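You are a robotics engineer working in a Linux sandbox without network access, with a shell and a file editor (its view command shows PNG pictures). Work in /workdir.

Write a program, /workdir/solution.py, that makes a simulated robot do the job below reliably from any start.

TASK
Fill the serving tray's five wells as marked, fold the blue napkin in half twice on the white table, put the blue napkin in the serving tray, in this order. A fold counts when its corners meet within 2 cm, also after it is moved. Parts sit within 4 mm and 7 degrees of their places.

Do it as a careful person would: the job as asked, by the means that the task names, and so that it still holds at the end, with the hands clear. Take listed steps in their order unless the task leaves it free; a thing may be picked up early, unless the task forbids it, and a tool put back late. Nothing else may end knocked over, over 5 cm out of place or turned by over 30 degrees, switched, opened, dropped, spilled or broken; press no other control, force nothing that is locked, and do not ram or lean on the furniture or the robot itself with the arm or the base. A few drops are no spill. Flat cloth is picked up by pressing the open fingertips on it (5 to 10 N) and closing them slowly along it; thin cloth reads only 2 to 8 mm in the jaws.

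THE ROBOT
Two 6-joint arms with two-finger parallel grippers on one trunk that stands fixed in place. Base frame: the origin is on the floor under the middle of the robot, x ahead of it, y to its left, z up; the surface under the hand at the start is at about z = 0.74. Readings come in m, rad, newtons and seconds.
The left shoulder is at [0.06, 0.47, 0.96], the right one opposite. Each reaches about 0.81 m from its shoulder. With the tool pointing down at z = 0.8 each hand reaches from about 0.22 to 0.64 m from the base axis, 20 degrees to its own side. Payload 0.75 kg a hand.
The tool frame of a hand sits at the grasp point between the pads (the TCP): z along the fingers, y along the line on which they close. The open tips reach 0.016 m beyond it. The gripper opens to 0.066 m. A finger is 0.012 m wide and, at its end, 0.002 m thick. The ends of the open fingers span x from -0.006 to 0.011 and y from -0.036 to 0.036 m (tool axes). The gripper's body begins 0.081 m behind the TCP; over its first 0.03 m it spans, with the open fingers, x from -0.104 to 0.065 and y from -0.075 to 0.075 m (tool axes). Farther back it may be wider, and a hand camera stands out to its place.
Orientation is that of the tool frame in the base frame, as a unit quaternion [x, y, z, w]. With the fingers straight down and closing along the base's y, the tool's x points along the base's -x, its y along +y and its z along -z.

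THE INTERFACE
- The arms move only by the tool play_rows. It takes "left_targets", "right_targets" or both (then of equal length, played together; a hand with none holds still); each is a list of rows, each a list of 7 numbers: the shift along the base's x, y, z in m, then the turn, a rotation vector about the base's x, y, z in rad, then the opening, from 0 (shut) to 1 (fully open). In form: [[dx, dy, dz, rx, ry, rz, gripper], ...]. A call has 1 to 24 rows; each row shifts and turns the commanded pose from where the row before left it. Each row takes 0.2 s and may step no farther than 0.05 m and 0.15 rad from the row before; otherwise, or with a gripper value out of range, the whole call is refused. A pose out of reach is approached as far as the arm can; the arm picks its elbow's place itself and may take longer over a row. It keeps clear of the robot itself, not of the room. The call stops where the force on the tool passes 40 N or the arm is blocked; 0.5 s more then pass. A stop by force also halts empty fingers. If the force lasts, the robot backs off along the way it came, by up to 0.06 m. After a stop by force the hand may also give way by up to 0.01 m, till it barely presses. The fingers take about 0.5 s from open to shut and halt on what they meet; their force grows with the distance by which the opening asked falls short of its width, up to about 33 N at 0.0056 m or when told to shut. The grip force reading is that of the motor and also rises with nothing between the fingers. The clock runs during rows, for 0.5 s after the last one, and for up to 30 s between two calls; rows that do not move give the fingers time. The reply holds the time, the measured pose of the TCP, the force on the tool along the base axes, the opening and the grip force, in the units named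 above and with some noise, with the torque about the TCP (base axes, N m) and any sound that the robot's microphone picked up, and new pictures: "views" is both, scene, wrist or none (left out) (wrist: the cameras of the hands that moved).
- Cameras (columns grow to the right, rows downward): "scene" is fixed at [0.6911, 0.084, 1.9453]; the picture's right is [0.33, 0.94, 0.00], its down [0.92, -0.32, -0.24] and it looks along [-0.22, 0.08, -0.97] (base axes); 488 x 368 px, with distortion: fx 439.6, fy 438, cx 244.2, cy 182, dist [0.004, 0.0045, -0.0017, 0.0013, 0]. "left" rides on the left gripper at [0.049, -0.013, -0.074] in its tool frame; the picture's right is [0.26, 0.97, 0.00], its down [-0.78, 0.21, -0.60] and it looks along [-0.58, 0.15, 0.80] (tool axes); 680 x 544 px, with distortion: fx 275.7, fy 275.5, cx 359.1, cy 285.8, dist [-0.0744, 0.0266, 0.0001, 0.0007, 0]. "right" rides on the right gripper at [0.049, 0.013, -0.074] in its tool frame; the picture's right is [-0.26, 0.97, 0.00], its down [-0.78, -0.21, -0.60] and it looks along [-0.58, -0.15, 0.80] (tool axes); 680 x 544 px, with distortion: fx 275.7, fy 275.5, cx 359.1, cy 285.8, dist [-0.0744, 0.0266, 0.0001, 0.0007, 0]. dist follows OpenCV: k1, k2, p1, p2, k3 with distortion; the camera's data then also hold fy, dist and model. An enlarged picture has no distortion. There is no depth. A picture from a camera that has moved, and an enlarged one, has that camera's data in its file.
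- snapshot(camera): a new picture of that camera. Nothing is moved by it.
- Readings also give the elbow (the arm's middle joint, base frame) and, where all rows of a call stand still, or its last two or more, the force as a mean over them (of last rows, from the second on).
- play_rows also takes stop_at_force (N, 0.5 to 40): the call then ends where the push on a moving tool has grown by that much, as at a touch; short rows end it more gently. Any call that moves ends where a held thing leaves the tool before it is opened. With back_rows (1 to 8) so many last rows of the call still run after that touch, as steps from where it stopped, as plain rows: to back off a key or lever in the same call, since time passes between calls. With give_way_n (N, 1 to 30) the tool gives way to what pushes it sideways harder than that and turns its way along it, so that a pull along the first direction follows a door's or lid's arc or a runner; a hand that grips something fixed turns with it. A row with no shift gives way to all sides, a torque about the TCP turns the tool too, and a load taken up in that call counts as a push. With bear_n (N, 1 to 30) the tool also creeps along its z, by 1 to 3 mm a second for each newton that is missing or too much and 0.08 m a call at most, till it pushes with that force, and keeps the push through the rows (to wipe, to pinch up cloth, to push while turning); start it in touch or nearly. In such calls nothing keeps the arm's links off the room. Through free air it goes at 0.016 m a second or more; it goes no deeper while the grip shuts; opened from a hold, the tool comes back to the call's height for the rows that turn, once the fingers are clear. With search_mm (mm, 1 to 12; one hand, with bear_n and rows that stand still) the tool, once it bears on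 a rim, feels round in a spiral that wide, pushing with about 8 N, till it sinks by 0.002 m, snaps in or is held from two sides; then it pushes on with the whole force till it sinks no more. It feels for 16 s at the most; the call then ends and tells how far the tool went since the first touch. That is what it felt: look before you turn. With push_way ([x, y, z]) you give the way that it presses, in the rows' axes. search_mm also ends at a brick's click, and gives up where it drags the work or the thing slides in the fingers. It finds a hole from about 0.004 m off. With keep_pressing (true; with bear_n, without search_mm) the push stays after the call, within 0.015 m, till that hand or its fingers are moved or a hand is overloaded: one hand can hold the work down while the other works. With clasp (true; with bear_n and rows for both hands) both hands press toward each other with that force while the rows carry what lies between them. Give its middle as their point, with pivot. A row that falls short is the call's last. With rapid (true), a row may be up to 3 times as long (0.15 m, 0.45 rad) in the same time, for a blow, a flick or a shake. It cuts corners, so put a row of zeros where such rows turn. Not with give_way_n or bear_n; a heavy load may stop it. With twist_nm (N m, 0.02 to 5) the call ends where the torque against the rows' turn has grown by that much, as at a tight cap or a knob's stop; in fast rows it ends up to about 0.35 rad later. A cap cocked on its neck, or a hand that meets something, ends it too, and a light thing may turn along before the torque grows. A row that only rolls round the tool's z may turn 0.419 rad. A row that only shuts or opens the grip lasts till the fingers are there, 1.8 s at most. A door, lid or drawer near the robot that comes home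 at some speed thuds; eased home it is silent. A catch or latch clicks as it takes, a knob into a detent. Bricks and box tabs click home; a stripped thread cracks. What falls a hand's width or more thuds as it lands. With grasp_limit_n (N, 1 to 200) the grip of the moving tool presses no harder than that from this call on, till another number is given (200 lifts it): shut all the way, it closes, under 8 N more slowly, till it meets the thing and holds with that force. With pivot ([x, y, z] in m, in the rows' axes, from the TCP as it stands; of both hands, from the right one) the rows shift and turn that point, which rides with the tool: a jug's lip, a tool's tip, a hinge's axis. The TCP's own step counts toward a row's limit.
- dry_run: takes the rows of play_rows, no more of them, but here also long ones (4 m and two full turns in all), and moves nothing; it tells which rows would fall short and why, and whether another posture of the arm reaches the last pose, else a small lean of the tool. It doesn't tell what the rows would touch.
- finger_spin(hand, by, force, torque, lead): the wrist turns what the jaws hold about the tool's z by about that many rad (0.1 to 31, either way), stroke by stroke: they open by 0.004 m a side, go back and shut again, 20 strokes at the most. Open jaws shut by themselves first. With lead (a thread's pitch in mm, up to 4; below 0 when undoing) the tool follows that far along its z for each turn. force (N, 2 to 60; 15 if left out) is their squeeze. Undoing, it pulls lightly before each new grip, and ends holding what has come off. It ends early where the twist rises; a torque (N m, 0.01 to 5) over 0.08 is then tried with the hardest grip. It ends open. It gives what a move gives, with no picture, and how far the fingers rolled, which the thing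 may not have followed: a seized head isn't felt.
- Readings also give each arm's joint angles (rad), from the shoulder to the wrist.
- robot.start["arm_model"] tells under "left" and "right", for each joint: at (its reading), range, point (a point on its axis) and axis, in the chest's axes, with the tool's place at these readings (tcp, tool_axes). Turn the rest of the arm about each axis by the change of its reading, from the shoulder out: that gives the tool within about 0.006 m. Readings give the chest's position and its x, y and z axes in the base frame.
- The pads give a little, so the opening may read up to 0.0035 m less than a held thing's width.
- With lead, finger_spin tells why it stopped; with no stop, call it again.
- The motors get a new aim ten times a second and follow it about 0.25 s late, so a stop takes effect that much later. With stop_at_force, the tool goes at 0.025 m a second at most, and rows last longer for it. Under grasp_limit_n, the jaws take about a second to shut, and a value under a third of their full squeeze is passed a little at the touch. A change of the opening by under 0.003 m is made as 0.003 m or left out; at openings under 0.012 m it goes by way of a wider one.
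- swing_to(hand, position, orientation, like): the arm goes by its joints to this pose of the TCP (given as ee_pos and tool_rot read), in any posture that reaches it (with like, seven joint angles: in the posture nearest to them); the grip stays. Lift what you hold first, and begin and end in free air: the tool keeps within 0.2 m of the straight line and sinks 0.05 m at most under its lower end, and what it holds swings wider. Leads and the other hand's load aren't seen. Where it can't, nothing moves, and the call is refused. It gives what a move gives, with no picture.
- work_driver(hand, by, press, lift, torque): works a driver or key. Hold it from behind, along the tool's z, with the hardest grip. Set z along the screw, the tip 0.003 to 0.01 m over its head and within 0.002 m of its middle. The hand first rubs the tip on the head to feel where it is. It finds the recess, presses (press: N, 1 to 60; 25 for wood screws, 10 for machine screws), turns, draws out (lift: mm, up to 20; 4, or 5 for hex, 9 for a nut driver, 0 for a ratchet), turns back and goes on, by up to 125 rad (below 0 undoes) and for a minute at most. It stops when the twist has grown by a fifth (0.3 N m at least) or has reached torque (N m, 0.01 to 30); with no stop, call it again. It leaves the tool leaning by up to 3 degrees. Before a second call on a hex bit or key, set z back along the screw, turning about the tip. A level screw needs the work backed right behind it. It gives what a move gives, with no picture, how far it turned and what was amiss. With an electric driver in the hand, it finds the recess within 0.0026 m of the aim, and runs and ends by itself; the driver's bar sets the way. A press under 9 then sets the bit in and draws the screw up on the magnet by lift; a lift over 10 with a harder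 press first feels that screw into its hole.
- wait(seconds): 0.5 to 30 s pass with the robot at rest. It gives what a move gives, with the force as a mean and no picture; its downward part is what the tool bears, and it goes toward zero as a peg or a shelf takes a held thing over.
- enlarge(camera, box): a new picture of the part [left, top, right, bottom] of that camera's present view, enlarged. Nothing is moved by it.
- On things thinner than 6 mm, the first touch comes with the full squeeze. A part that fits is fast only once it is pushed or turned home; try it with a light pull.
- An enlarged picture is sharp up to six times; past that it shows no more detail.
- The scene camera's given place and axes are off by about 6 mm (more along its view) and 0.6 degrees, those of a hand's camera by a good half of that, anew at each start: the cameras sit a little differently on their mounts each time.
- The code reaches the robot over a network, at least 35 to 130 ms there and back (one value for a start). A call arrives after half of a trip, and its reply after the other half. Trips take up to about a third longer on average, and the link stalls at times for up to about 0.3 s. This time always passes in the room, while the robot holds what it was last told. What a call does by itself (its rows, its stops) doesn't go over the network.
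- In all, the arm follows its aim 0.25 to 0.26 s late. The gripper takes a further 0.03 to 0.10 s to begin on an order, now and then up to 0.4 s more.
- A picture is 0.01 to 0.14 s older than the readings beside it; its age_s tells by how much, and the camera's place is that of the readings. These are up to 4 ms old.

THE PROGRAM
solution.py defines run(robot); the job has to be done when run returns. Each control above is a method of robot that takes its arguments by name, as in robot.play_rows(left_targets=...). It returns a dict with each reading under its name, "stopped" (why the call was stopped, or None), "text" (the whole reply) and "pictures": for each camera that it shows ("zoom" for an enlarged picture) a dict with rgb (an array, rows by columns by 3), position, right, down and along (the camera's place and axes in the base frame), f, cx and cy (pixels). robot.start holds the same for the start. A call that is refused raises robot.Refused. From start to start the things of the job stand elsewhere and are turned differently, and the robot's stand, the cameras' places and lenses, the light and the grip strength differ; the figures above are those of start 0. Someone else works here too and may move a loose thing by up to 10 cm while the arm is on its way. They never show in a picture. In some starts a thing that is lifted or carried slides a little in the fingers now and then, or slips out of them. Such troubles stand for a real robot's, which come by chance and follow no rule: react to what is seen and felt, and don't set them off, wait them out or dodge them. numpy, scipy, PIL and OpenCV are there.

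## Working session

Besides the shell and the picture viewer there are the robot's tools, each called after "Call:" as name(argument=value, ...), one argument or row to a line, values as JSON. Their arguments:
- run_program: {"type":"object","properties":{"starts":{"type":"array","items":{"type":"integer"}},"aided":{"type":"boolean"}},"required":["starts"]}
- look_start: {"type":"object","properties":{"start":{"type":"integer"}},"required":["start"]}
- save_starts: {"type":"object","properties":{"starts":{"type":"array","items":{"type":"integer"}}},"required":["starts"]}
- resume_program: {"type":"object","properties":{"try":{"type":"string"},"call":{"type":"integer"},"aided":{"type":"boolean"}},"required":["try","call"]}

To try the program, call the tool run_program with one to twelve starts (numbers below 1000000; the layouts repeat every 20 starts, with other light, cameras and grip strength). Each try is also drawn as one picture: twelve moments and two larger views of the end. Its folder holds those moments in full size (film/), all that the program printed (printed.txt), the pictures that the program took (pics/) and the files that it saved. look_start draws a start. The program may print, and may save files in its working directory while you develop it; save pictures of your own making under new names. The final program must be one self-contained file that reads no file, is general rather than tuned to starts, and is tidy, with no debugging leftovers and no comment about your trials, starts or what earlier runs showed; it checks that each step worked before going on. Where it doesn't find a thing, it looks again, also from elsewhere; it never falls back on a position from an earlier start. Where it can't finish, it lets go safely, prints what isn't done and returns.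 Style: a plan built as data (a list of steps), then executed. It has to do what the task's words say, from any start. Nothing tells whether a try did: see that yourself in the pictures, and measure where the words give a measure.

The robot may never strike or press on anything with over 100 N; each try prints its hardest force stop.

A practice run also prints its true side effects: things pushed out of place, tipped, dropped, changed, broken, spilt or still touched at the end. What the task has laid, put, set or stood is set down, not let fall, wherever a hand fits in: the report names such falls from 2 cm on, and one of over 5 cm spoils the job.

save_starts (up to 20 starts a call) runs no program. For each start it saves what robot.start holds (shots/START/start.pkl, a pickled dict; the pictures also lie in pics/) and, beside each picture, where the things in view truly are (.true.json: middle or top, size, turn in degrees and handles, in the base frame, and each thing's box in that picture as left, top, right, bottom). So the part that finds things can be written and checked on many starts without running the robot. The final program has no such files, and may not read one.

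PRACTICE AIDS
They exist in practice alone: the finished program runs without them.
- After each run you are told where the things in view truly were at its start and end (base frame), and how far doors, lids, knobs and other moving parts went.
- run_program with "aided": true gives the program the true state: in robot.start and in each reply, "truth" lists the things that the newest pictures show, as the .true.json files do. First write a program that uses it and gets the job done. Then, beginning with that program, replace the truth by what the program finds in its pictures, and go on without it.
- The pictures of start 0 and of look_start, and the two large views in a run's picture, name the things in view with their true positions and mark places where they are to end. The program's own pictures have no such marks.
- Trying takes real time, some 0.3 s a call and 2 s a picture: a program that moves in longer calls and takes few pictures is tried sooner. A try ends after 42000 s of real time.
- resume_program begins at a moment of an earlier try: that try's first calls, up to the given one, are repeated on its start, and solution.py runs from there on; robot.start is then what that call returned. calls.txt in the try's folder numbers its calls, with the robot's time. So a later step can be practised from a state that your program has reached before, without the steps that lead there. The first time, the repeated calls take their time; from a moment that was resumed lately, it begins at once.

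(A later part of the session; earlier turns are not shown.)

```bash
cd /workdir; python3 dev/t133.py 124 | sort -k3,3; grep -h "wrist" runs/124_start*/log.txt | head -30; ls src; wc -l src/*
```

```text
124 548 depth=0.016 held [31,23,-9] seen [35,23,5] [22,16,11] tip [-28,34,15] low [0,0] top [[32,21,15],[18,10,18]] table 13 [[10,-7],[-2,-7]] stripe 27.0 30.5 32.0
124 552 depth=0.016 held [31,23,-9] seen [35,24,8] [24,19,10] tip [-29,33,14] low [2,-9] top [[31,23,14],[21,17,13]] table 22 [[12,-17],[0,-18]] stripe 16.5 14.5 9.5
124 556 depth=0.016 held [33,25,-9] seen [36,23,10] [26,17,12] tip [-32,32,13] low [2,6] top [[33,15,22],[24,12,18]] table 15 [[11,-5],[-4,-11]] stripe 16.5 17.0 28.0
124 549 depth=0.019 held [34,27,-9] seen [40,26,8] [28,21,10] tip [-32,33,15] low [3,3] top [[40,24,14],[27,12,18]] table 13 [[12,-5],[0,-6]] stripe 18.0 19.0 30.0
124 551 depth=0.019 held [29,24,-9] seen [34,22,11] [24,17,13] tip [-26,34,14] low [2,0] top [[31,20,18],[21,12,19]] table 11 [[9,-2],[-2,-2]] stripe 24.0 29.0 32.0
124 553 depth=0.019 held [31,25,-7] seen [32,20,15] [24,15,14] tip [-28,37,12] low [0,-7] top [[29,20,17],[23,11,19]] table 20 [[6,-17],[1,-17]] stripe 18.0 14.0 10.5
124 555 depth=0.019 held [32,23,-8] seen [39,21,6] [24,14,13] tip [-29,35,13] low [0,0] top [[34,20,16],[19,9,21]] table 14 [[12,-6],[-2,-7]] stripe 23.5 26.0 31.5
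124 557 depth=0.019 held [32,24,-10] seen [35,18,14] [22,14,15] tip [-30,33,14] low [2,4] top [[31,13,23],[20,9,22]] table 15 [[9,-11],[-2,-14]] stripe 16.5 17.0 30.0
124 567 depth=0.019 held [30,24,-10] seen [34,24,8] [23,18,10] tip [-27,32,18] low [2,-11] top [[31,22,14],[22,15,15]] table 22 [[13,-16],[3,-17]] stripe 51.0 12.5 12.5
124 550 depth=0.027 held [31,34,-11] seen [32,29,17] [22,23,17] tip [-27,34,14] low [0,1] top [[27,19,27],[19,12,23]] table 12 [[11,1],[-2,0]] stripe 26.0 28.5 32.5
124 554 depth=0.027 held [43,29,-10] seen [50,29,5] [37,24,6] tip [-38,35,14] low [3,2] top [[47,26,19],[36,4,24]] table 14 [[13,-2],[1,-3]] stripe 25.5 29.0 33.0
124 562 depth=0.027 held [31,32,-9] seen [35,31,14] [22,24,15] tip [-29,33,14] low [2,-2] top [[31,25,26],[16,18,23]] table 24 [[12,-19],[-2,-22]] stripe 51.0 13.5 16.5
    wrist [-81.3  22.2 101.4]
    wrist [-146.6  -25.9   24.8]
    wrist [-78.9  21.8 102.5]
    wrist [-152.4  -29.7   36.3]
    wrist [-78.6  24.1  95.8]
    wrist [-144.4  -27.4   25.4]
    wrist [-76.1  20.9 101.3]
    wrist [-145.1  -25.3   26.6]
    wrist [-82.6  21.4 104.9]
    wrist [-151.2  -27.    28.1]
    wrist [-79.   22.8  99.6]
    wrist [-153.5  -29.4   34.6]
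    wrist [-77.4  25.5 110.1]
    wrist [-152.2  -32.3   34. ]
    wrist [-80.2  19.9 103.8]
    wrist [-147.3  -29.5   29.8]
    wrist [-76.   20.7  93.4]
    wrist [-150.4  -26.6   31.4]
    wrist [-83.4  19.4 101.8]
    wrist [-155.7  -29.1   43.2]
    wrist [-81.2  20.2  98.2]
    wrist [-145.5  -27.2   24.4]
    wrist [-79.8  21.8  98.4]
    wrist [-150.   -27.5   30.4]
a_geom.py
b_arm.py
c_cloth_see.py
d_tray_see.py
e_fill.py
f_fold.py
g_carry.py
z_dev.py
   252 src/a_geom.py
   436 src/b_arm.py
   170 src/c_cloth_see.py
   360 src/d_tray_see.py
   552 src/e_fill.py
   430 src/f_fold.py
   147 src/g_carry.py
   121 src/z_dev.py
  2468 total
```

```bash
cd /workdir; cat src/f_fold.py; cat src/z_dev.py
```

```text
# ---------------------------------------------------------------- taking hold of cloth

# A pinch: the tool's pose and opening as the fingertips meet the table, and its pose at each width while they shut.
Pinch = namedtuple("Pinch", "tool opening at")


def astride(arm, point, yaw, opening, spare=0.012):
    """A pinch in which both fingers gather the cloth toward the point between them."""
    tool = tip_at(point, pointing_down(yaw))
    tool = arm.leaning(tool, tool[:3, 1], spare)
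    return Pinch(tool, opening, lambda width: tool)


def nip(anchor, outward, opening, axes, tilt, lag):
    """A pinch in which one finger stays on the cloth at the anchor and the other one sweeps the border up against it.

    The hand tilts, so that the sweeping finger keeps to the bare table.
    """
    tilted = turn(np.cross(UP, outward) * tilt)

    def at(width):
        swept = width - lag * min(1, (opening - width) / 0.018)
        sweeper = on_table(anchor) + outward * swept + UP * 0.006 * abs(axes[2, 0])
        return tip_at(sweeper - tilted @ outward * width / 2, tilted @ axes[:3, :3])

    return Pinch(at(opening), opening, at)


def backed_off(arm, tool):
    return arm.leaning(raised(tool @ pose(-0.05 * UP), 0.045), tool[:3, 1], 0.006)


def lift_off(body, arms):
    body.move({arm: [raised(arm.tool, 0.025), backed_off(arm, arm.tool)] for arm in arms}, step=0.025)


def press(body, edges, pinches, force, hover, tries=1, **options):
    """Presses the open fingertips on the cloth; False if the hand cameras do not find its edges where they were.

    With more than one try, a hand that lands off its place or with one finger higher is set down anew.
    """
    body.travel({arm: [cruising(arm, arm.tool), backed_off(arm, each.tool)] for arm, each in pinches.items()},
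                {arm: each.opening for arm, each in pinches.items()}, views="wrist")
    goals = {}
    for arm, each in pinches.items():
        if arm.take_bearings(body.hand_view(arm), lambda eye: edges, 0.002 * (hover > 0.02)) is None:
            arm.widen_doubt(0.25)
            return False
        out = level(arm.bearing(each.tool[:3, 3]))
        give = np.r_[-(0.0004 + 0.00045 * force) * out, 0.009 * np.cross(UP, out)]
        goals[arm] = raised(nudged(each.tool, give, apply(each.tool, TIP)), hover)
    for left_over in range(tries)[::-1]:
        body.travel(goals)
        body.play({arm: [arm.reading_for(goal)] * (6 + int(hover / 0.003)) for arm, goal in goals.items()},
                  bear_n=force, push_way=DOWN, views="wrist", **options)
        for arm, goal in list(goals.items()):
            tool = pinches[arm].tool
            error = np.r_[(apply(arm.tool, TIP) - apply(tool, TIP)) * [1, 1, 0], gap(tool, arm.tool)[3:]]
            note("pressed", arm.name, 1e3 * (apply(arm.tool, TIP) - apply(tool, TIP)), np.degrees(error[3:]))
            goals[arm] = nudged(goal, -0.8 * error, apply(goal, TIP))
            if abs(error[:3] @ tool[:3, 1]) < 0.002 and abs(error[3:] @ np.cross(UP, tool[:3, 1])) < 0.0095:
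                del goals[arm]
        if not goals or not left_over:
            return True
        lift_off(body, goals)


def drag(body, edges, holds, shift, force):
    """Presses the open fingertips on the cloth and draws it along by the shift, or till it is taut."""
    if press(body, edges, holds, force, 0.012):
        ways = {arm: straight(arm.aim, pose(shift) @ arm.aim, 0.006) for arm in holds}
        body.play(ways, bear_n=force, push_way=DOWN)
        for arm, each in holds.items(): note("dragged", arm.name, 1e3 * (apply(arm.tool, TIP) - apply(each.tool, TIP)))
        lift_off(body, holds)


def pinch(body, edges, pinches, force, hover, tries=1, is_sound=lambda: True):
    """Shuts the pressed fingertips along the cloth; False, with the cloth let go, if a hold is empty or not sound."""
    def sweep(shares):
        widths = {arm: np.r_[np.linspace(each.opening, 0.013, 11), np.zeros(4)][shares]
                  for arm, each in pinches.items()}
        ways = {arm: [nudged(arm.aim, gap(each.at(arm.opening), each.at(width))) for width in widths[arm]]
                for arm, each in pinches.items()}
        body.play(ways, widths, bear_n=force, push_way=DOWN, views="wrist")

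    if not press(body, edges, pinches, force, hover, tries):
        return False
    sweep(np.arange(1, 15))
    for arm, each in pinches.items(): note("closed", arm.name, 1e3 * (apply(arm.tool, TIP) - apply(each.at(0), TIP)), np.degrees(gap(each.at(0), arm.tool)[3:]), "WIDTH", round(1e3 * arm.width, 1))
    nap("closed")
    missed = [arm for arm in pinches if arm.width < THINNEST_HOLD]
    if missed:
        lift_off(body, missed)
    elif is_sound():
        return True
    pinches = {arm: each for arm, each in pinches.items() if arm not in missed}
    if pinches:
        sweep(np.arange(10, -1, -1)); nap("undone")
        lift_off(body, pinches)
    return False


def check_hold(arms):
    if min(arm.width for arm in arms) < THINNEST_HOLD:
        raise Trouble("the napkin has slipped out of the fingers")


def let_go(body, arm, outward, opening, way_off=((0, 0.03), (0, 0.08)), veer=0.0):
    """Opens the hand so that the finger on the cloth's side stays and the held tail can fall outward.

    Then the hand leaves by these steps outward and up, and turns about the vertical by veer as it rises.
    """
    apart = arm.tool[:3, 1] * np.sign(arm.tool[:3, 1] @ outward)
    widths = np.linspace(0.014, opening, 4)
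    tools = [pose(arm.tool[:3, 3] + apart * width / 2, arm.tool) for width in widths]
    body.play({arm: [arm.reading_for(tool) for tool in tools]}, {arm: widths}, views="wrist")
    nap("opened")
    steps = [np.r_[out * outward + height * UP, veer * max(0, height) / way_off[-1][1] * UP] for out, height in way_off]
    away = [arm.leaning(nudged(tools[-1], step, apply(tools[-1], TIP)), spare=0.004) for step in steps]
    body.move({arm: away}, step=0.015, views="wrist"); note("wrist", np.degrees(arm.angles[3:])); hands(body)


# ---------------------------------------------------------------- the first fold

CREASE_X, HANGING = 0.364, 0.1575
SCOOP_WAYS = np.radians([-42, -50, -86])
SCOOP_LEAN, SCOOP_OPENING, SCOOP_HEIGHT, HOLD_LEAN = np.radians(57), 0.055, 0.005, np.radians(47)


def scooping(tip, way, lean, opening):
    """The tool with one finger under the other and the lower one's tip at this point, leant along the heading way."""
    tilt = turn(np.cross(level(way), UP) * lean)
    return tip_at(tip + tilt @ level(way) * opening / 2, tilt @ pointing_down(way - np.pi / 2))


def lower_tip(arm):
    return apply(arm.tool, TIP - Y * arm.width / 2)


def draw_clear(body, tray, cloth):
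    """Draws the open napkin to the right if it lies too near the tray for the left hand; True if it lay clear."""
    arm, (frame, _) = body.right, cloth.box()
    side = cloth.border(frame[:3, 3], frame[:3, 1])
    hand = apply(astride(body.left, side - 0.024 * frame[:3, 1], heading(-frame[:3, 1]), 0.05).tool, hand_points(0.05))
    for way in np.arange(0, 0.12, 0.01):
        if min(tray.clearance(points - way * Y) for points in (hand, cloth.outline)) > 0.018 + 0.015 * (way > 0):
            break
    note("draw clear", way)
    hold = astride(arm, cloth.border(frame[:3, 3], -frame[:3, 1]) + 0.035 * frame[:3, 1], heading(frame[:3, 1]), 0.062)
    if way:
        drag(body, cloth.edges, {arm: hold}, -(way + 0.008) * Y, 4)
    return not way


def gathered_evenly(body, before, frame):
    """False if the pinches have drawn in too much: what has slid under the fingers would shorten a layer."""
    with suppress(Trouble):
        after, ways = see_napkin(body, 0.0015), np.outer([-1, 1], frame[:3, 0])
        for middle in apply(frame, np.outer([0.155, -0.155], Y)):
            were, ends = np.array([[cloth.border(middle, way, 0.01) for way in ways] for cloth in (before, after)])
            drawn = np.linalg.norm(ends - were, axis=1)[after.lightness_at(ends + 0.008 * ways) > 0.6]; say("GATHERED", ints(drawn))
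            if drawn.max(initial=0) > 0.0295 or drawn.sum() > 0.046:
                return False
    return True


def smooth(body, cloth):
    """Draws one half of the open napkin away from the other, so that a ridge between them flattens out."""
    frame, _ = cloth.box()
    way = frame[:3, 0] * np.sign(0.46 - frame[0, 3])
    points = {arm: apply(frame, -0.145 * arm.hand * Y) + 0.08 * way for arm in body.arms.values()}
    holds = {arm: astride(arm, point, arm.bearing(point), 0.05, 0.06) for arm, point in points.items()}
    drag(body, cloth.edges, holds, 0.055 * way, 4); nap("smoothed")


def take_sides(body, tray, weave):
    """Pinches the open napkin at the middles of its left and right side; returns the two pinches."""
    rumpled = False
    for attempt in range(12):
        park(body, body.arms.values(), attempt % 2)
        try:
            cloth = see_napkin(body, 0.0015)
            if rumpled:
                rumpled = False
                smooth(body, cloth)
                continue
            if attempt < 3 and not draw_clear(body, tray, cloth):
                continue
            weave.learn(cloth); map_truth(weave)
        except Trouble as t:
            note("take_sides", t)
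            continue
        points = {body.left: weave.at(0.003, HALF_SIDE - 0.023), body.right: weave.at(0, 0.018 - HALF_SIDE)}
        line = points[body.left] - points[body.right]
        pinches = {arm: astride(arm, point, heading(line * arm.hand), 0.047) for arm, point in points.items()}
        if pinch(body, cloth.edges, pinches, 4, 0.01, 4,
                 lambda: attempt > 5 or gathered_evenly(body, cloth, weave.frame)):
            return pinches
        rumpled = True
    raise Trouble("the open napkin is not found or not caught")


def crease_end(arm, tray):
    """How far to the left the folded napkin can be held, with room for the hand to lie low along its end."""
    def hand(ahead, way, lean=SCOOP_LEAN, opening=SCOOP_OPENING):
        tool = scooping(np.array([CREASE_X + ahead, 0.17 * ahead, TABLE_Z + 0.004]), way, lean, opening)
        return apply(tool, np.r_[hand_points(opening), arm.wrist + grid(*[[-0.04, 0, 0.04]] * 3)])

    points = np.concatenate([hand(0, SCOOP_WAYS[0]), hand(0.04, SCOOP_WAYS[1]), hand(0.085, SCOOP_WAYS[1]),
                             *[hand(0.13, way) for way in np.linspace(*SCOOP_WAYS[1:], 4)],
                             hand(0.13, SCOOP_WAYS[2], HOLD_LEAN, 0)])
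    return next((y for y in np.arange(0.045, -0.04, -0.005) if tray.clearance(points + y * Y) > 0.016), -0.04)


def fold_once(body, tray, weave):
    """Hangs the napkin by the middles of its sides and lays it down doubled, with the crease toward the robot.

    The left hand turns its wrist over on the way, and stays with its lower finger under the crease's end.
    """
    left, right = body.left, body.right
    spots = {arm: each.tool for arm, each in take_sides(body, tray, weave).items()}
    origin = flat(apply(spots[left], TIP), heading(apply(spots[left], TIP) - apply(spots[right], TIP)) - np.pi / 2)
    left_y = crease_end(left, tray); note("left_y", left_y)

    def hands(frame):
        return {arm: arm.leaning(frame @ inverse(origin) @ spot, spare=0.012) for arm, spot in spots.items()}

    def above(ahead, height, roll=0.0):
        return pose([CREASE_X + ahead, left_y, TABLE_Z + height] + left.shift * [1, 1, 0], turn(-Y * roll))

    body.travel({arm: raised(arm.tool, 0.04) for arm in spots}, step=0.02)
    run = 1.18 * HANGING + 0.03
    top, start = pose(origin[:3, 3] - 0.02 * X + UP * (HANGING + 0.024), origin), above(run, HANGING + 0.024, 0.13)
    frames = [between(origin, top, 0.5)] + [between(top, start, share) for share in np.linspace(0, 1, 5)]
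    poses = [hands(frame) for frame in frames]
    body.move({arm: [each[arm] for each in poses] for arm in spots}, step=0.025, rest=2, views="wrist")
    nap("hanging")
    check_hold(spots)
    frames = [start]
    for frame in (above(run / 2 + 0.015, HANGING / 2 + 0.02, 0.2), above(0.03, 0.018, 0.26), above(0, 0.009, 0.26)):
        frames += straight(frames[-1], frame, 0.018)
    poses = [hands(frame) for frame in frames]
    tips = np.array([apply(each[left], TIP) for each in poses])
    last = left.reading_for(scooping(tips[-1], SCOOP_WAYS[0], np.radians(44), 0), -1)
    tips += np.linspace(apply(left.aim, TIP) - tips[0], apply(last, TIP) - tips[-1], len(tips))
    wrist = left.angles_for(last, -1)[3:]
    way = left.wrist_way(left.angles_for(left.aim), [wrist[0], 0.2, wrist[2]], [tips[0]] * 10)
    body.play({left: way + way[-1:]})
    over = left.wrist_way(left.angles_for(way[-1], 1), [wrist[0], -0.2, wrist[2]], [tips[0]] * 2)[-1]
    body.swing(left, over, -1)
    way = left.wrist_way(left.angles_for(over, -1), wrist, tips[1:])
    body.play({left: way + way[-1:], right: [right.reading_for(each[right]) for each in poses[1:]]}, views="wrist")
    nap("laid")
    check_hold(spots)
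    if left.angles[4] > 0:
        raise Trouble("the left wrist did not stay turned over")
    body.move({right: raised(right.tool, 0.003)}, {right: 0.02}, rest=1)
    away = [hands(above(*place))[right] for place in ((-0.022, 0.02, 0.13), (-0.03, 0.05), (-0.02, 0.1))]
    body.move({right: away}, step=0.025)
    strip = see_strip(body, weave)
    spread("fold1", weave.frame)
    borders = [strip.border(weave.at(0.06, y), way * weave.frame[:3, 0]) for y in (-0.14, 0.1) for way in (-1, 1)]
    sides = apply(inverse(weave.frame), borders)
    note("sides", ints(sides[:, 0]))
    if np.ptp(sides[:, 0]) > HALF_SIDE + 0.035:
        raise Trouble("the corners of the first fold do not meet")


def see_strip(body, weave):
    """Looks at the napkin folded once, with the right hand out of the way, and finds the frame of its upper layer."""
    for place in (0, 1):
        park(body, [body.right], place)
        try:
            strip = see_napkin(body, 0.0035)
            frame, sides = strip.box()
            guess = frame @ pose([sides[0] / 2 - HALF_SIDE - 0.004, 0, 0])
            weave.follow(strip, guess, lambda threads: threads[:, 0] > 0.05)
            return strip
        except Trouble:
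            if place:
                raise


def flat_edges(strip, weave, left_end):
    """The edges of the upper layer's squares where it lies flat, up to this far to the left."""
    local = apply(inverse(weave.frame), strip.edges.points)
    return strip.edges[(local[:, 0] > 0.04) & (local[:, 1] < left_end)]


# ---------------------------------------------------------------- the second fold

OPEN_TAIL = 0.036
NIP_DEPTHS, NIP_WAY, NIP_LEAN = (0.027, 0.032, 0.029, 0.036, 0.032, 0.04), np.radians(32), np.radians(44)

# Stretches of the way down as the end is laid over. A place tells how far short of its goal and how high the left hand
# is, then how far ahead of it and above it the right hand is. That one leaves slack, or the lower layer would turn.
# Last comes the share of STEEPER by which the left hand has turned, so that the held tail will fall off its finger.
< truncated lines 300-303 >
...)
WAY_OFF_CREASE = ((0.01, -0.002), (0.022, -0.002), (0.034, 0.004), (0.044, 0.025), (0.048, 0.07))
WAY_OFF_CORNER = ((0.008, 0.008), (0.017, 0.018), (0.028, 0.03), (0.04, 0.05), (0.045, 0.08))


def take_open_corner(body, tray, weave):
    """Slides the left hand's lower finger along under the strip's end and shuts on both layers near the open corner.

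    The right hand holds the strip down meanwhile.
    """
    arm, opening = body.left, SCOOP_OPENING
    for _ in range(3):
        strip = see_strip(body, weave)
        pin = astride(body.right, weave.at(0.1, -0.03), heading(weave.frame[:3, 1]), 0.06)
        if press(body, flat_edges(strip, weave, 0.13), {body.right: pin}, 3, 0.012, keep_pressing=True):
            break
    frame = weave.frame
    first, (plough, last) = SCOOP_WAYS[0], SCOOP_WAYS[1:] + heading(frame[:3, 0])
    start = lower_tip(arm)
    low = on_table(start) + UP * SCOOP_HEIGHT + 0.006 * level(first)
    goal = weave.at(HALF_SIDE - 0.029, HALF_SIDE - V["depth"]) + UP * SCOOP_HEIGHT
    state("pinned", arm, low, frame)
    shares = np.linspace(0.2, 1, 5)
    tools = [scooping(start + (low - start) * share, first, np.radians(44 + 13 * share ** 2), opening * share)
             for share in shares]
    widths = [0.0, *np.maximum(opening * shares, 0.013)]
    body.play({arm: [arm.reading_for(tool) for tool in tools + tools[-1:]]}, {arm: widths}, views="wrist")
    state("open", arm, low, frame)
    arm.correct()
    turned = low + 0.3 * (goal - low) + 0.35 * frame[:3, 1] * ((goal - low) @ frame[:3, 1])
    tools = [scooping(low + share * (turned - low), first + share * (plough - first), SCOOP_LEAN, opening)
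             for share in shares]
    tools += [scooping(tip, plough, SCOOP_LEAN, opening) for tip in ((turned + goal) / 2, goal)]
    body.glide(arm, tools, 0.008, views="wrist")
    state("slid", arm, goal, frame)
    tools = [scooping(goal, way, SCOOP_LEAN, opening) for way in np.linspace(plough, last, 8)[1:]]
    body.glide(arm, tools, 0.01, views="wrist")
    state("round", arm, goal, frame)
    widths, shares = [*np.linspace(opening, 0.013, 5)[1:], 0.0, 0.0, 0.0], np.array([0.3, 0.55, 0.8, 1, 1, 1, 1])
    rises, leans = shares * (0.011 - SCOOP_HEIGHT), SCOOP_LEAN + shares * (HOLD_LEAN - SCOOP_LEAN)
    tools = [scooping(goal + UP * rise, last, lean, width) for rise, lean, width in zip(rises, leans, widths)]
    body.play({arm: [arm.reading_for(tool) for tool in tools]}, {arm: widths}, views="wrist")
    state("shut", arm, goal, frame)
    lift_off(body, [body.right])
    check_hold([arm])


def take_closed_corner(body, weave):
    """Nips the crease's left end with the right hand; returns where the nipped place lay, and how far from the end."""
    arm = body.right
    for depth in NIP_DEPTHS:
        strip = see_strip(body, weave)
        across, along = weave.frame[:3, 0], weave.frame[:3, 1]
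        anchor = strip.border(weave.at(0, HALF_SIDE - 0.045), -across) + 0.025 * across + (0.045 - depth) * along
        state("seen", body.left, weave.at(HALF_SIDE, HALF_SIDE), weave.frame)
        outward = level(heading(along) + NIP_WAY)
        hold = nip(anchor, outward, depth + 0.023, pointing_down(heading(outward) - np.pi / 2, NIP_LEAN), 0.035, 0.0035)
        if pinch(body, flat_edges(strip, weave, 0.12), {arm: hold}, 3, 0.016):
            hands(body)
            body.move({arm: tip_at(anchor + 0.004 * across + 0.04 * UP, hold.tool)}, step=0.015, rest=1, views="wrist")
            note("test lift", round(1e3 * arm.width, 1))
            if arm.width > THINNEST_HOLD + 0.0003:
                return anchor, depth
            body.move({arm: tip_at(anchor + 0.01 * UP, hold.tool)}, step=0.015)
            let_go(body, arm, outward, 0.04)
    raise Trouble("the napkin's closed corner is not caught")


def fold_again(body, tray, weave):
    """Lifts the strip's left end by both corners, draws the strip along, and lays that end over on the other one."""
    left, right = body.left, body.right
    see_strip(body, weave)
    held = (weave.at(HALF_SIDE, HALF_SIDE) - apply(left.tool, TIP)) @ weave.frame[:3, :3]; note("held", ints(held))
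    anchor, depth = take_closed_corner(body, weave)
    tips = {right: anchor, left: on_table(apply(left.tool, TIP))}
    across = weave.frame[:3, 0]
    origin = flat(tips[left], heading(across))
    holds = {arm: inverse(origin) @ tip_at(tip + (arm is right) * 0.002 * across, arm.tool)
             for arm, tip in tips.items()}

    def carry(frames, step, changes=((0, 0, 0),), **options):
        """Takes both holds through the frames; at each, the right one is ahead and higher, the left one steeper."""
        goals = {arm: [] for arm in holds}
        for frame, (lead, rise, share) in zip(frames, changes):
            for arm, change in ((right, np.r_[0, -lead, rise, 0, 0, 0]), (left, np.r_[0, 0, 0, share * STEEPER])):
                goals[arm].append(arm.leaning(frame @ nudged(holds[arm], change, apply(holds[arm], TIP)), spare=0.004))
        body.travel(goals, step=step, **options)
        hands(body)
        check_hold(holds)

    def laid(back, height):
        corner = flat(weave.at(HALF_SIDE, -HALF_SIDE), heading(weave.frame[:3, 0]))
        return corner @ pose([0.002 - held[0], OPEN_TAIL + back, height])

    carry([origin @ pose([0, 0, 0.05])], 0.02, views="wrist")
    top = pose([origin[0, 3], 0.14 + left.shift[1], TABLE_Z + 0.19])
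    carry([origin @ pose([0, 0.01, 0.11]), top], 0.025, [(0, -0.008, 0)] * 2, views="wrist")
    drawn = see_napkin(body, 0.0035)
    end = drawn.outline[drawn.outline[:, 1] < drawn.outline[:, 1].min() + 0.06]
    guess = flat([end[:, 0].max() - HALF_SIDE - 0.003, end[:, 1].min() + HALF_SIDE + 0.005], 0.0)
    weave.follow(drawn, guess, lambda threads: (threads[:, 0] > 0.05) & (threads[:, 1] < -0.06))
    state("drawn", left, weave.at(HALF_SIDE, -HALF_SIDE), weave.frame); note("yaw", np.degrees(heading(weave.frame[:3, 0])), np.degrees(heading(across)))
    holds[right][:2, 3] += [-0.005, depth - OPEN_TAIL - apply(inverse(origin), anchor)[1]]
    for places, step in zip(LAY_OVER, (0.02, 0.012, 0.012)):
        carry([laid(*place[:2]) for place in places], step, [place[2:] for place in places], views="both")
        say("STRIPE", stripe(body, weave, places[-1][1]))
    state("laid", left, weave.at(HALF_SIDE, -HALF_SIDE), weave.frame)
    let_go(body, right, -weave.frame[:3, 1], 0.044, WAY_OFF_CREASE, -0.26)
    park(body, [right])
    let_go(body, left, -weave.frame[:3, 1], 0.046, WAY_OFF_CORNER)
    spread("left off", weave.frame)
    body.move({left: left.leaning(top @ holds[left], spare=0.004)})
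    body.swing(left, left.reading_for(pose([0.36, 0.25, 1.0], pointing_down(-1.6)), 1), 1)
    see_square(body, 0.0)


def see_square(body, floor):
    """Looks at the napkin with the hands out of the way, and makes sure that it lies folded to a quarter."""
    for place in (0, 1):
        park(body, body.arms.values(), place)
        try:
            square = see_napkin(body, floor + 0.007); note("square", ints(square.box()[1]))
            if abs(square.box()[1] - HALF_SIDE).max() > 0.038:
                raise Trouble("the napkin does not lie folded with its corners together")
            return square
        except Trouble:
            if place:
                raise


# ---- development aids
import time, os, pickle
np.set_printoptions(precision=1, suppress=True, linewidth=200)
T0 = time.time()
CALLS = [0]
TRUTH = {}
LOG = open("log.txt", "w") if "runs" in os.getcwd() else None
def say(*a): print(*a, file=LOG, flush=True)
def note(*a): say("   ", *a)
def trace(body, reply, plans):
    odd = [l for l in reply["text"].split("\n") if not l.startswith(("left_", "right_", "chest", "t:")) and "joints allow" not in l]
    o = f'[{CALLS[0]}] t={reply["t"]:.1f} ({time.time()-T0:.0f})'
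    for arm in plans: o += f' | {arm.name[0]} {1e3*arm.tool[:3,3]} e{1e3*gap(arm.aim,arm.reading)[:3]} F{arm.force.round()} w{1e3*arm.width:.1f}'
    say(o, *odd, reply["stopped"] or "")
class Spy:
    def __init__(s, robot):
        s._r = robot; s.start = robot.start; s.Refused = robot.Refused; s.log = [("start", {}, robot.start)]; s._see(robot.start)
    def _see(s, r):
        seen = set()
        for t in r.get("truth") or []:
            if t["name"] not in seen: TRUTH[t["name"]] = t; seen.add(t["name"])
    def __getattr__(s, name):
        def call(**k):
            r = getattr(s._r, name)(**k); CALLS[0] += 1; s._see(r)
            if LOG: pickle.dump((name, k, {a: b for a, b in r.items() if a != "pictures"}), open("calls.pkl", "ab"))
            return r
        return call
def keep(kind, view, part, top, across=None, path="kept.pkl"):
    if LOG or path != "kept.pkl": pickle.dump(dict(kind=kind, call=CALLS[0], part=part.name, camera=view.camera.copy(), top=top, across=across, hidden=cv2.imencode(".png", view.hidden)[1], truth=next((t for n, t in TRUTH.items() if part.name in n and "label" not in n and "well" not in n and "tilt" in t), None)), open(path, "ab"))
def nap(tag=""):
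    t = TRUTH.get("blue napkin")
    if t is None: return
    c = np.array(t["own_corners"]); d = lambda i, j: round(1e3 * np.linalg.norm(c[i] - c[j]))
    say("    NAPKIN", tag, (1e3 * c).round().astype(int).tolist(), t["top_z"], t["lies_open"], "d03 d12 d01 d23 d02 d13", d(0, 3), d(1, 2), d(0, 1), d(2, 3), d(0, 2), d(1, 3)); return c
def start_number():
    import re
    return int(re.search(r"start(\d+)", os.getcwd()).group(1))
V = {}
SEEN = [np.eye(3)[:2]]
def corners(): return np.array(TRUTH["blue napkin"]["own_corners"])
def seen_corners():
    c = corners(); return np.c_[np.c_[c[:, :2], np.ones(4)] @ SEEN[0].T, c[:, 2]]
def similar(a, b):
    a, b = a @ [1, 1j], b @ [1, 1j]; k = np.vdot(a - a.mean(), b - b.mean()) / np.vdot(a - a.mean(), a - a.mean()); t = b.mean() - k * a.mean()
    return np.array([[k.real, -k.imag, t.real], [k.imag, k.real, t.imag]])
def map_truth(weave):
    if not TRUTH: return
    seen = weave.at(HALF_SIDE * np.array([-1, -1, 1, 1]), HALF_SIDE * np.array([1, -1, -1, 1]))[:, :2]
    SEEN[0] = similar(corners()[:, :2], seen)
    note("truth map residual", 1e3 * (seen_corners()[:, :2] - seen).ravel())
def ints(x): return np.round(1e3 * np.asarray(x)).astype(int).tolist()
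def state(tag, arm, goal, frame):
    if not TRUTH: return
    axes = frame[:3, :3].T
    say("AT", tag, "tip off", ints(axes @ (lower_tip(arm) - goal)), "corners from goal", ints((seen_corners() - on_table(goal)) @ axes.T), "top", TRUTH["blue napkin"]["top_z"], "w", round(1e3 * arm.width, 1))
def spread(tag, frame=np.eye(4)):
    if not TRUTH: return
    c = seen_corners(); w = np.linalg.norm(c[:, None] - c, axis=2).max()
    say("SPREAD", tag, round(1e3 * w), ints((c - on_table(c[1:3].mean(0))) @ frame[:3, :3]), "at", ints(c[1:3].mean(0)[:2]), "top", TRUTH["blue napkin"]["top_z"], TRUTH["blue napkin"]["lies_open"])
def towed(arm, frame, index):
    if not TRUTH: return
    c = seen_corners(); tip = apply(arm.tool, TIP); line = tip - c.mean(0); w = np.linalg.norm(c[:, None] - c, axis=2).max()
    say("TOWED", index, "tip", ints(tip - UP * TABLE_Z), "plan", round(np.degrees(heading(frame[:3, 1]))), "is", round(np.degrees(heading(line))), "len", ints(np.linalg.norm(line[:2])), "z", ints(c[:, 2].mean() - TABLE_Z), "spread", ints(w), "w", round(1e3 * arm.width, 1))
def hands(body):
    B = np.r_[HAND_BOXES, [[[-0.027, -0.06, -0.068], [0.027, 0.06, -0.04]]]]; P = np.concatenate([grid(*np.linspace(lo, hi, 5).T) for lo, hi in B]); a, b = body.left.tool, body.right.tool
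    note("hands", round(1e3 * min(box_distance(apply(inverse(a) @ b, P), B), box_distance(apply(inverse(b) @ a, P), B))), ints(apply(b, TIP) - apply(a, TIP)), np.degrees(body.left.angles[3:]).round(), np.degrees(body.right.angles[3:]).round())
def run(robot):
    try: trial(robot)
    except Trouble as t: say("TROUBLE", t)
    except Exception:
        import traceback; say("CRASH", traceback.format_exc())
        if LOG is None: raise
class Keeper(pickle.Pickler):
    def persistent_id(s, o):
        if isinstance(o, Spy): return "robot"
        if isinstance(o, Part): return "part:" + o.name
        if isinstance(o, type) and globals().get(o.__name__) is o and o.__module__ == Part.__module__: return "class:" + o.__name__
def checkpoint(path, index, body, tray, weave):
    body.overview._blurred = {}
    with open(path, "wb") as f: Keeper(f).dump((index, body, tray, weave, SEEN[0], CALLS[0], dict(TRUTH)))
def restore(path, spy):
    class Loader(pickle.Unpickler):
        def persistent_load(s, p):
            return spy if p == "robot" else next(x for x in PARTS if x.name == p[5:]) if p.startswith("part:") else globals()[p[6:]]
    index, body, tray, weave, SEEN[0], CALLS[0], truth = Loader(open(path, "rb")).load()
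    TRUTH.update(truth)
    return index, body, tray, weave
def drive(robot, variant, skip=lambda step: False):
    """The whole plan, or a queued job (dev/jobs/START_*.json: run, call, V, do) from a checkpoint."""
    import glob, json
    s = start_number(); spy = Spy(robot); plan = make_plan(); first = 0; job = None
    V.update(json.load(open("/workdir/dev/V.json")))
    if robot.start["t"] > 0:
        for f in sorted(glob.glob(f"/workdir/dev/jobs/{s}_*.json")):
            try: os.rename(f, f + ".taken"); job = json.load(open(f + ".taken")); break
            except OSError: pass
        first, body, tray, weave = restore(f"/workdir/runs/{job['run']}_start{s}/ck_{job['call']}.pkl", spy)
        plan = [step._replace(things=(weave,)) if step.things and isinstance(step.things[0], Weave) else step for step in plan]
        V.update(job["V"]); say("JOB", job)
        if job.get("do"): return globals()[job["do"]](body, tray, weave)
    else:
        if LOG: pickle.dump(robot.start, open("start.pkl", "wb"))
        body, tray, weave = Body(spy), Tray(), plan[6].things[0]; V.update(variant(s))
    say("VARIANT", V)
    for index, step in list(enumerate(plan))[first:(job or {}).get("until")]:
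        if not job and skip(step): continue
        say("STEP", step.what, CALLS[0])
        if LOG and not job: checkpoint(f"ck_{CALLS[0]}.pkl", index, body, tray, weave)
        try: step.action(body, tray, *step.things)
        except Trouble as t:
            if step.action is not fill_well: raise
            say("TROUBLE", t)
    say("DONE")
def stripe(body, weave, height):
    v, tip, F = body.hand_view(body.left), apply(body.left.tool, TIP), weave.frame; slope = np.radians(np.interp(height, [0.014, 0.046, 0.07], [5, 20, 30]))
    ss = np.arange(0.0, 0.06, 0.0005); u = F[:3, 1] * np.cos(slope) - UP * np.sin(slope)
    c = v.colour(v.project(tip + np.linspace(0.008, 0.016, 5)[:, None, None] * F[:3, 0] + ss[:, None] * u), 0.7) / v.whites
    w = np.convolve(((c[..., 2] - c[..., 0]) / (c[..., 2] + c[..., 0] + 0.02)).mean(0), np.r_[np.ones(8) / 8, -2 * np.ones(20) / 20, np.ones(8) / 8], "valid")
    return round(1e3 * ss[w.argmax() + 18], 1), round(float(w.max()), 2)
```

```bash
cd /workdir; sed -n 294,308p src/f_fold.py; cat dev/e39.py; cat dev/build.sh; cat dev/t133.py
```

```text
OPEN_TAIL = 0.036
NIP_DEPTHS, NIP_WAY, NIP_LEAN = (0.027, 0.032, 0.029, 0.036, 0.032, 0.04), np.radians(32), np.radians(44)

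# Stretches of the way down as the end is laid over. A place tells how far short of its goal and how high the left hand
# is, then how far ahead of it and above it the right hand is. That one leaves slack, or the lower layer would turn.
# Last comes the share of STEEPER by which the left hand has turned, so that the held tail will fall off its finger.
LAY_OVER = (((0.144, 0.156, -0.011, -0.008, 0.2), (0.051, 0.07, 0.0, 0.003, 0.8)),
            ((0.026, 0.046, -0.002, 0.008, 1),),
            ((0.001, 0.022, -0.004, 0.012, 1), (-0.003, 0.014, -0.005, 0.014, 1)))
STEEPER = np.radians([12, -8, -1])
WAY_OFF_CREASE = ((0.01, -0.002), (0.022, -0.002), (0.034, 0.004), (0.044, 0.025), (0.048, 0.07))
WAY_OFF_CORNER = ((0.008, 0.008), (0.017, 0.018), (0.028, 0.03), (0.04, 0.05), (0.045, 0.08))


def take_open_corner(body, tray, weave):
DEPTHS = [0.016, 0.019, 0.027, 0.019]
def trial(robot):
    drive(robot, lambda s: {"depth": DEPTHS[s % 4], "kind": f"depth={DEPTHS[s % 4]}"}, lambda step: step.action in (fill_well, lay_in_tray, straighten, check_tray))
#!/bin/bash
cd /workdir; cat src/[a-y]_*.py src/z_dev.py "$@" > solution.py; python3 -m py_compile solution.py && python3 -c "
import runpy; m=runpy.run_path('solution.py'); assert 'run' in m and 'trial' in m; print('built')"
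"""one line for each second fold: t133.py RUN..."""
import sys,re,ast,glob,numpy as np
for r in sys.argv[1:]:
  for d in sorted(glob.glob(f'/workdir/runs/{r}_start*')):
    t=open(d+'/log.txt').read(); o=d.split('/')[-1].replace('_start',' ')
    k=re.findall(r"'kind': '(.*?)'",t); o+=' '+k[0] if k else ''
    try:
        held=re.findall(r'held (\[.*?\])',t)[-1]; o+=' held '+held
        seen=re.findall(r'AT seen tip off (\[.*?\]) corners from goal (\[\[.*?\]\])',t)[-1]; s=np.array(ast.literal_eval(seen[1]))-ast.literal_eval(seen[0]); o+=f' seen {s[0].tolist()} {s[3].tolist()}'
        la=re.findall(r'AT laid tip off (\[.*?\]) corners from goal (\[\[.*?\]\])',t)[-1]; l=np.array(ast.literal_eval(la[1])); top=l[[0,3]]-ast.literal_eval(la[0])
        o+=f' tip {la[0]} low {l[1:3,:2].mean(0).round().astype(int).tolist()} top {top.tolist()}'
        b=re.findall(r'SPREAD (?:before carry|left off) (\d+) (\[\[.*?\]\])',t)[-1]; B=np.array(ast.literal_eval(b[1])); o+=f' table {b[0]} {B[[0,3],:2].tolist()}'
        o+=' end '+re.findall(r'SPREAD END (\d+)',t)[-1]
    except Exception as x: pass
    o+=' stripe '+' '.join(re.findall(r'STRIPE \((?:np.float64\()?([\d.]+)',t))
    print(o.replace(', ',','),*re.findall('TROUBLE.*|CRASH.*',t))
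```

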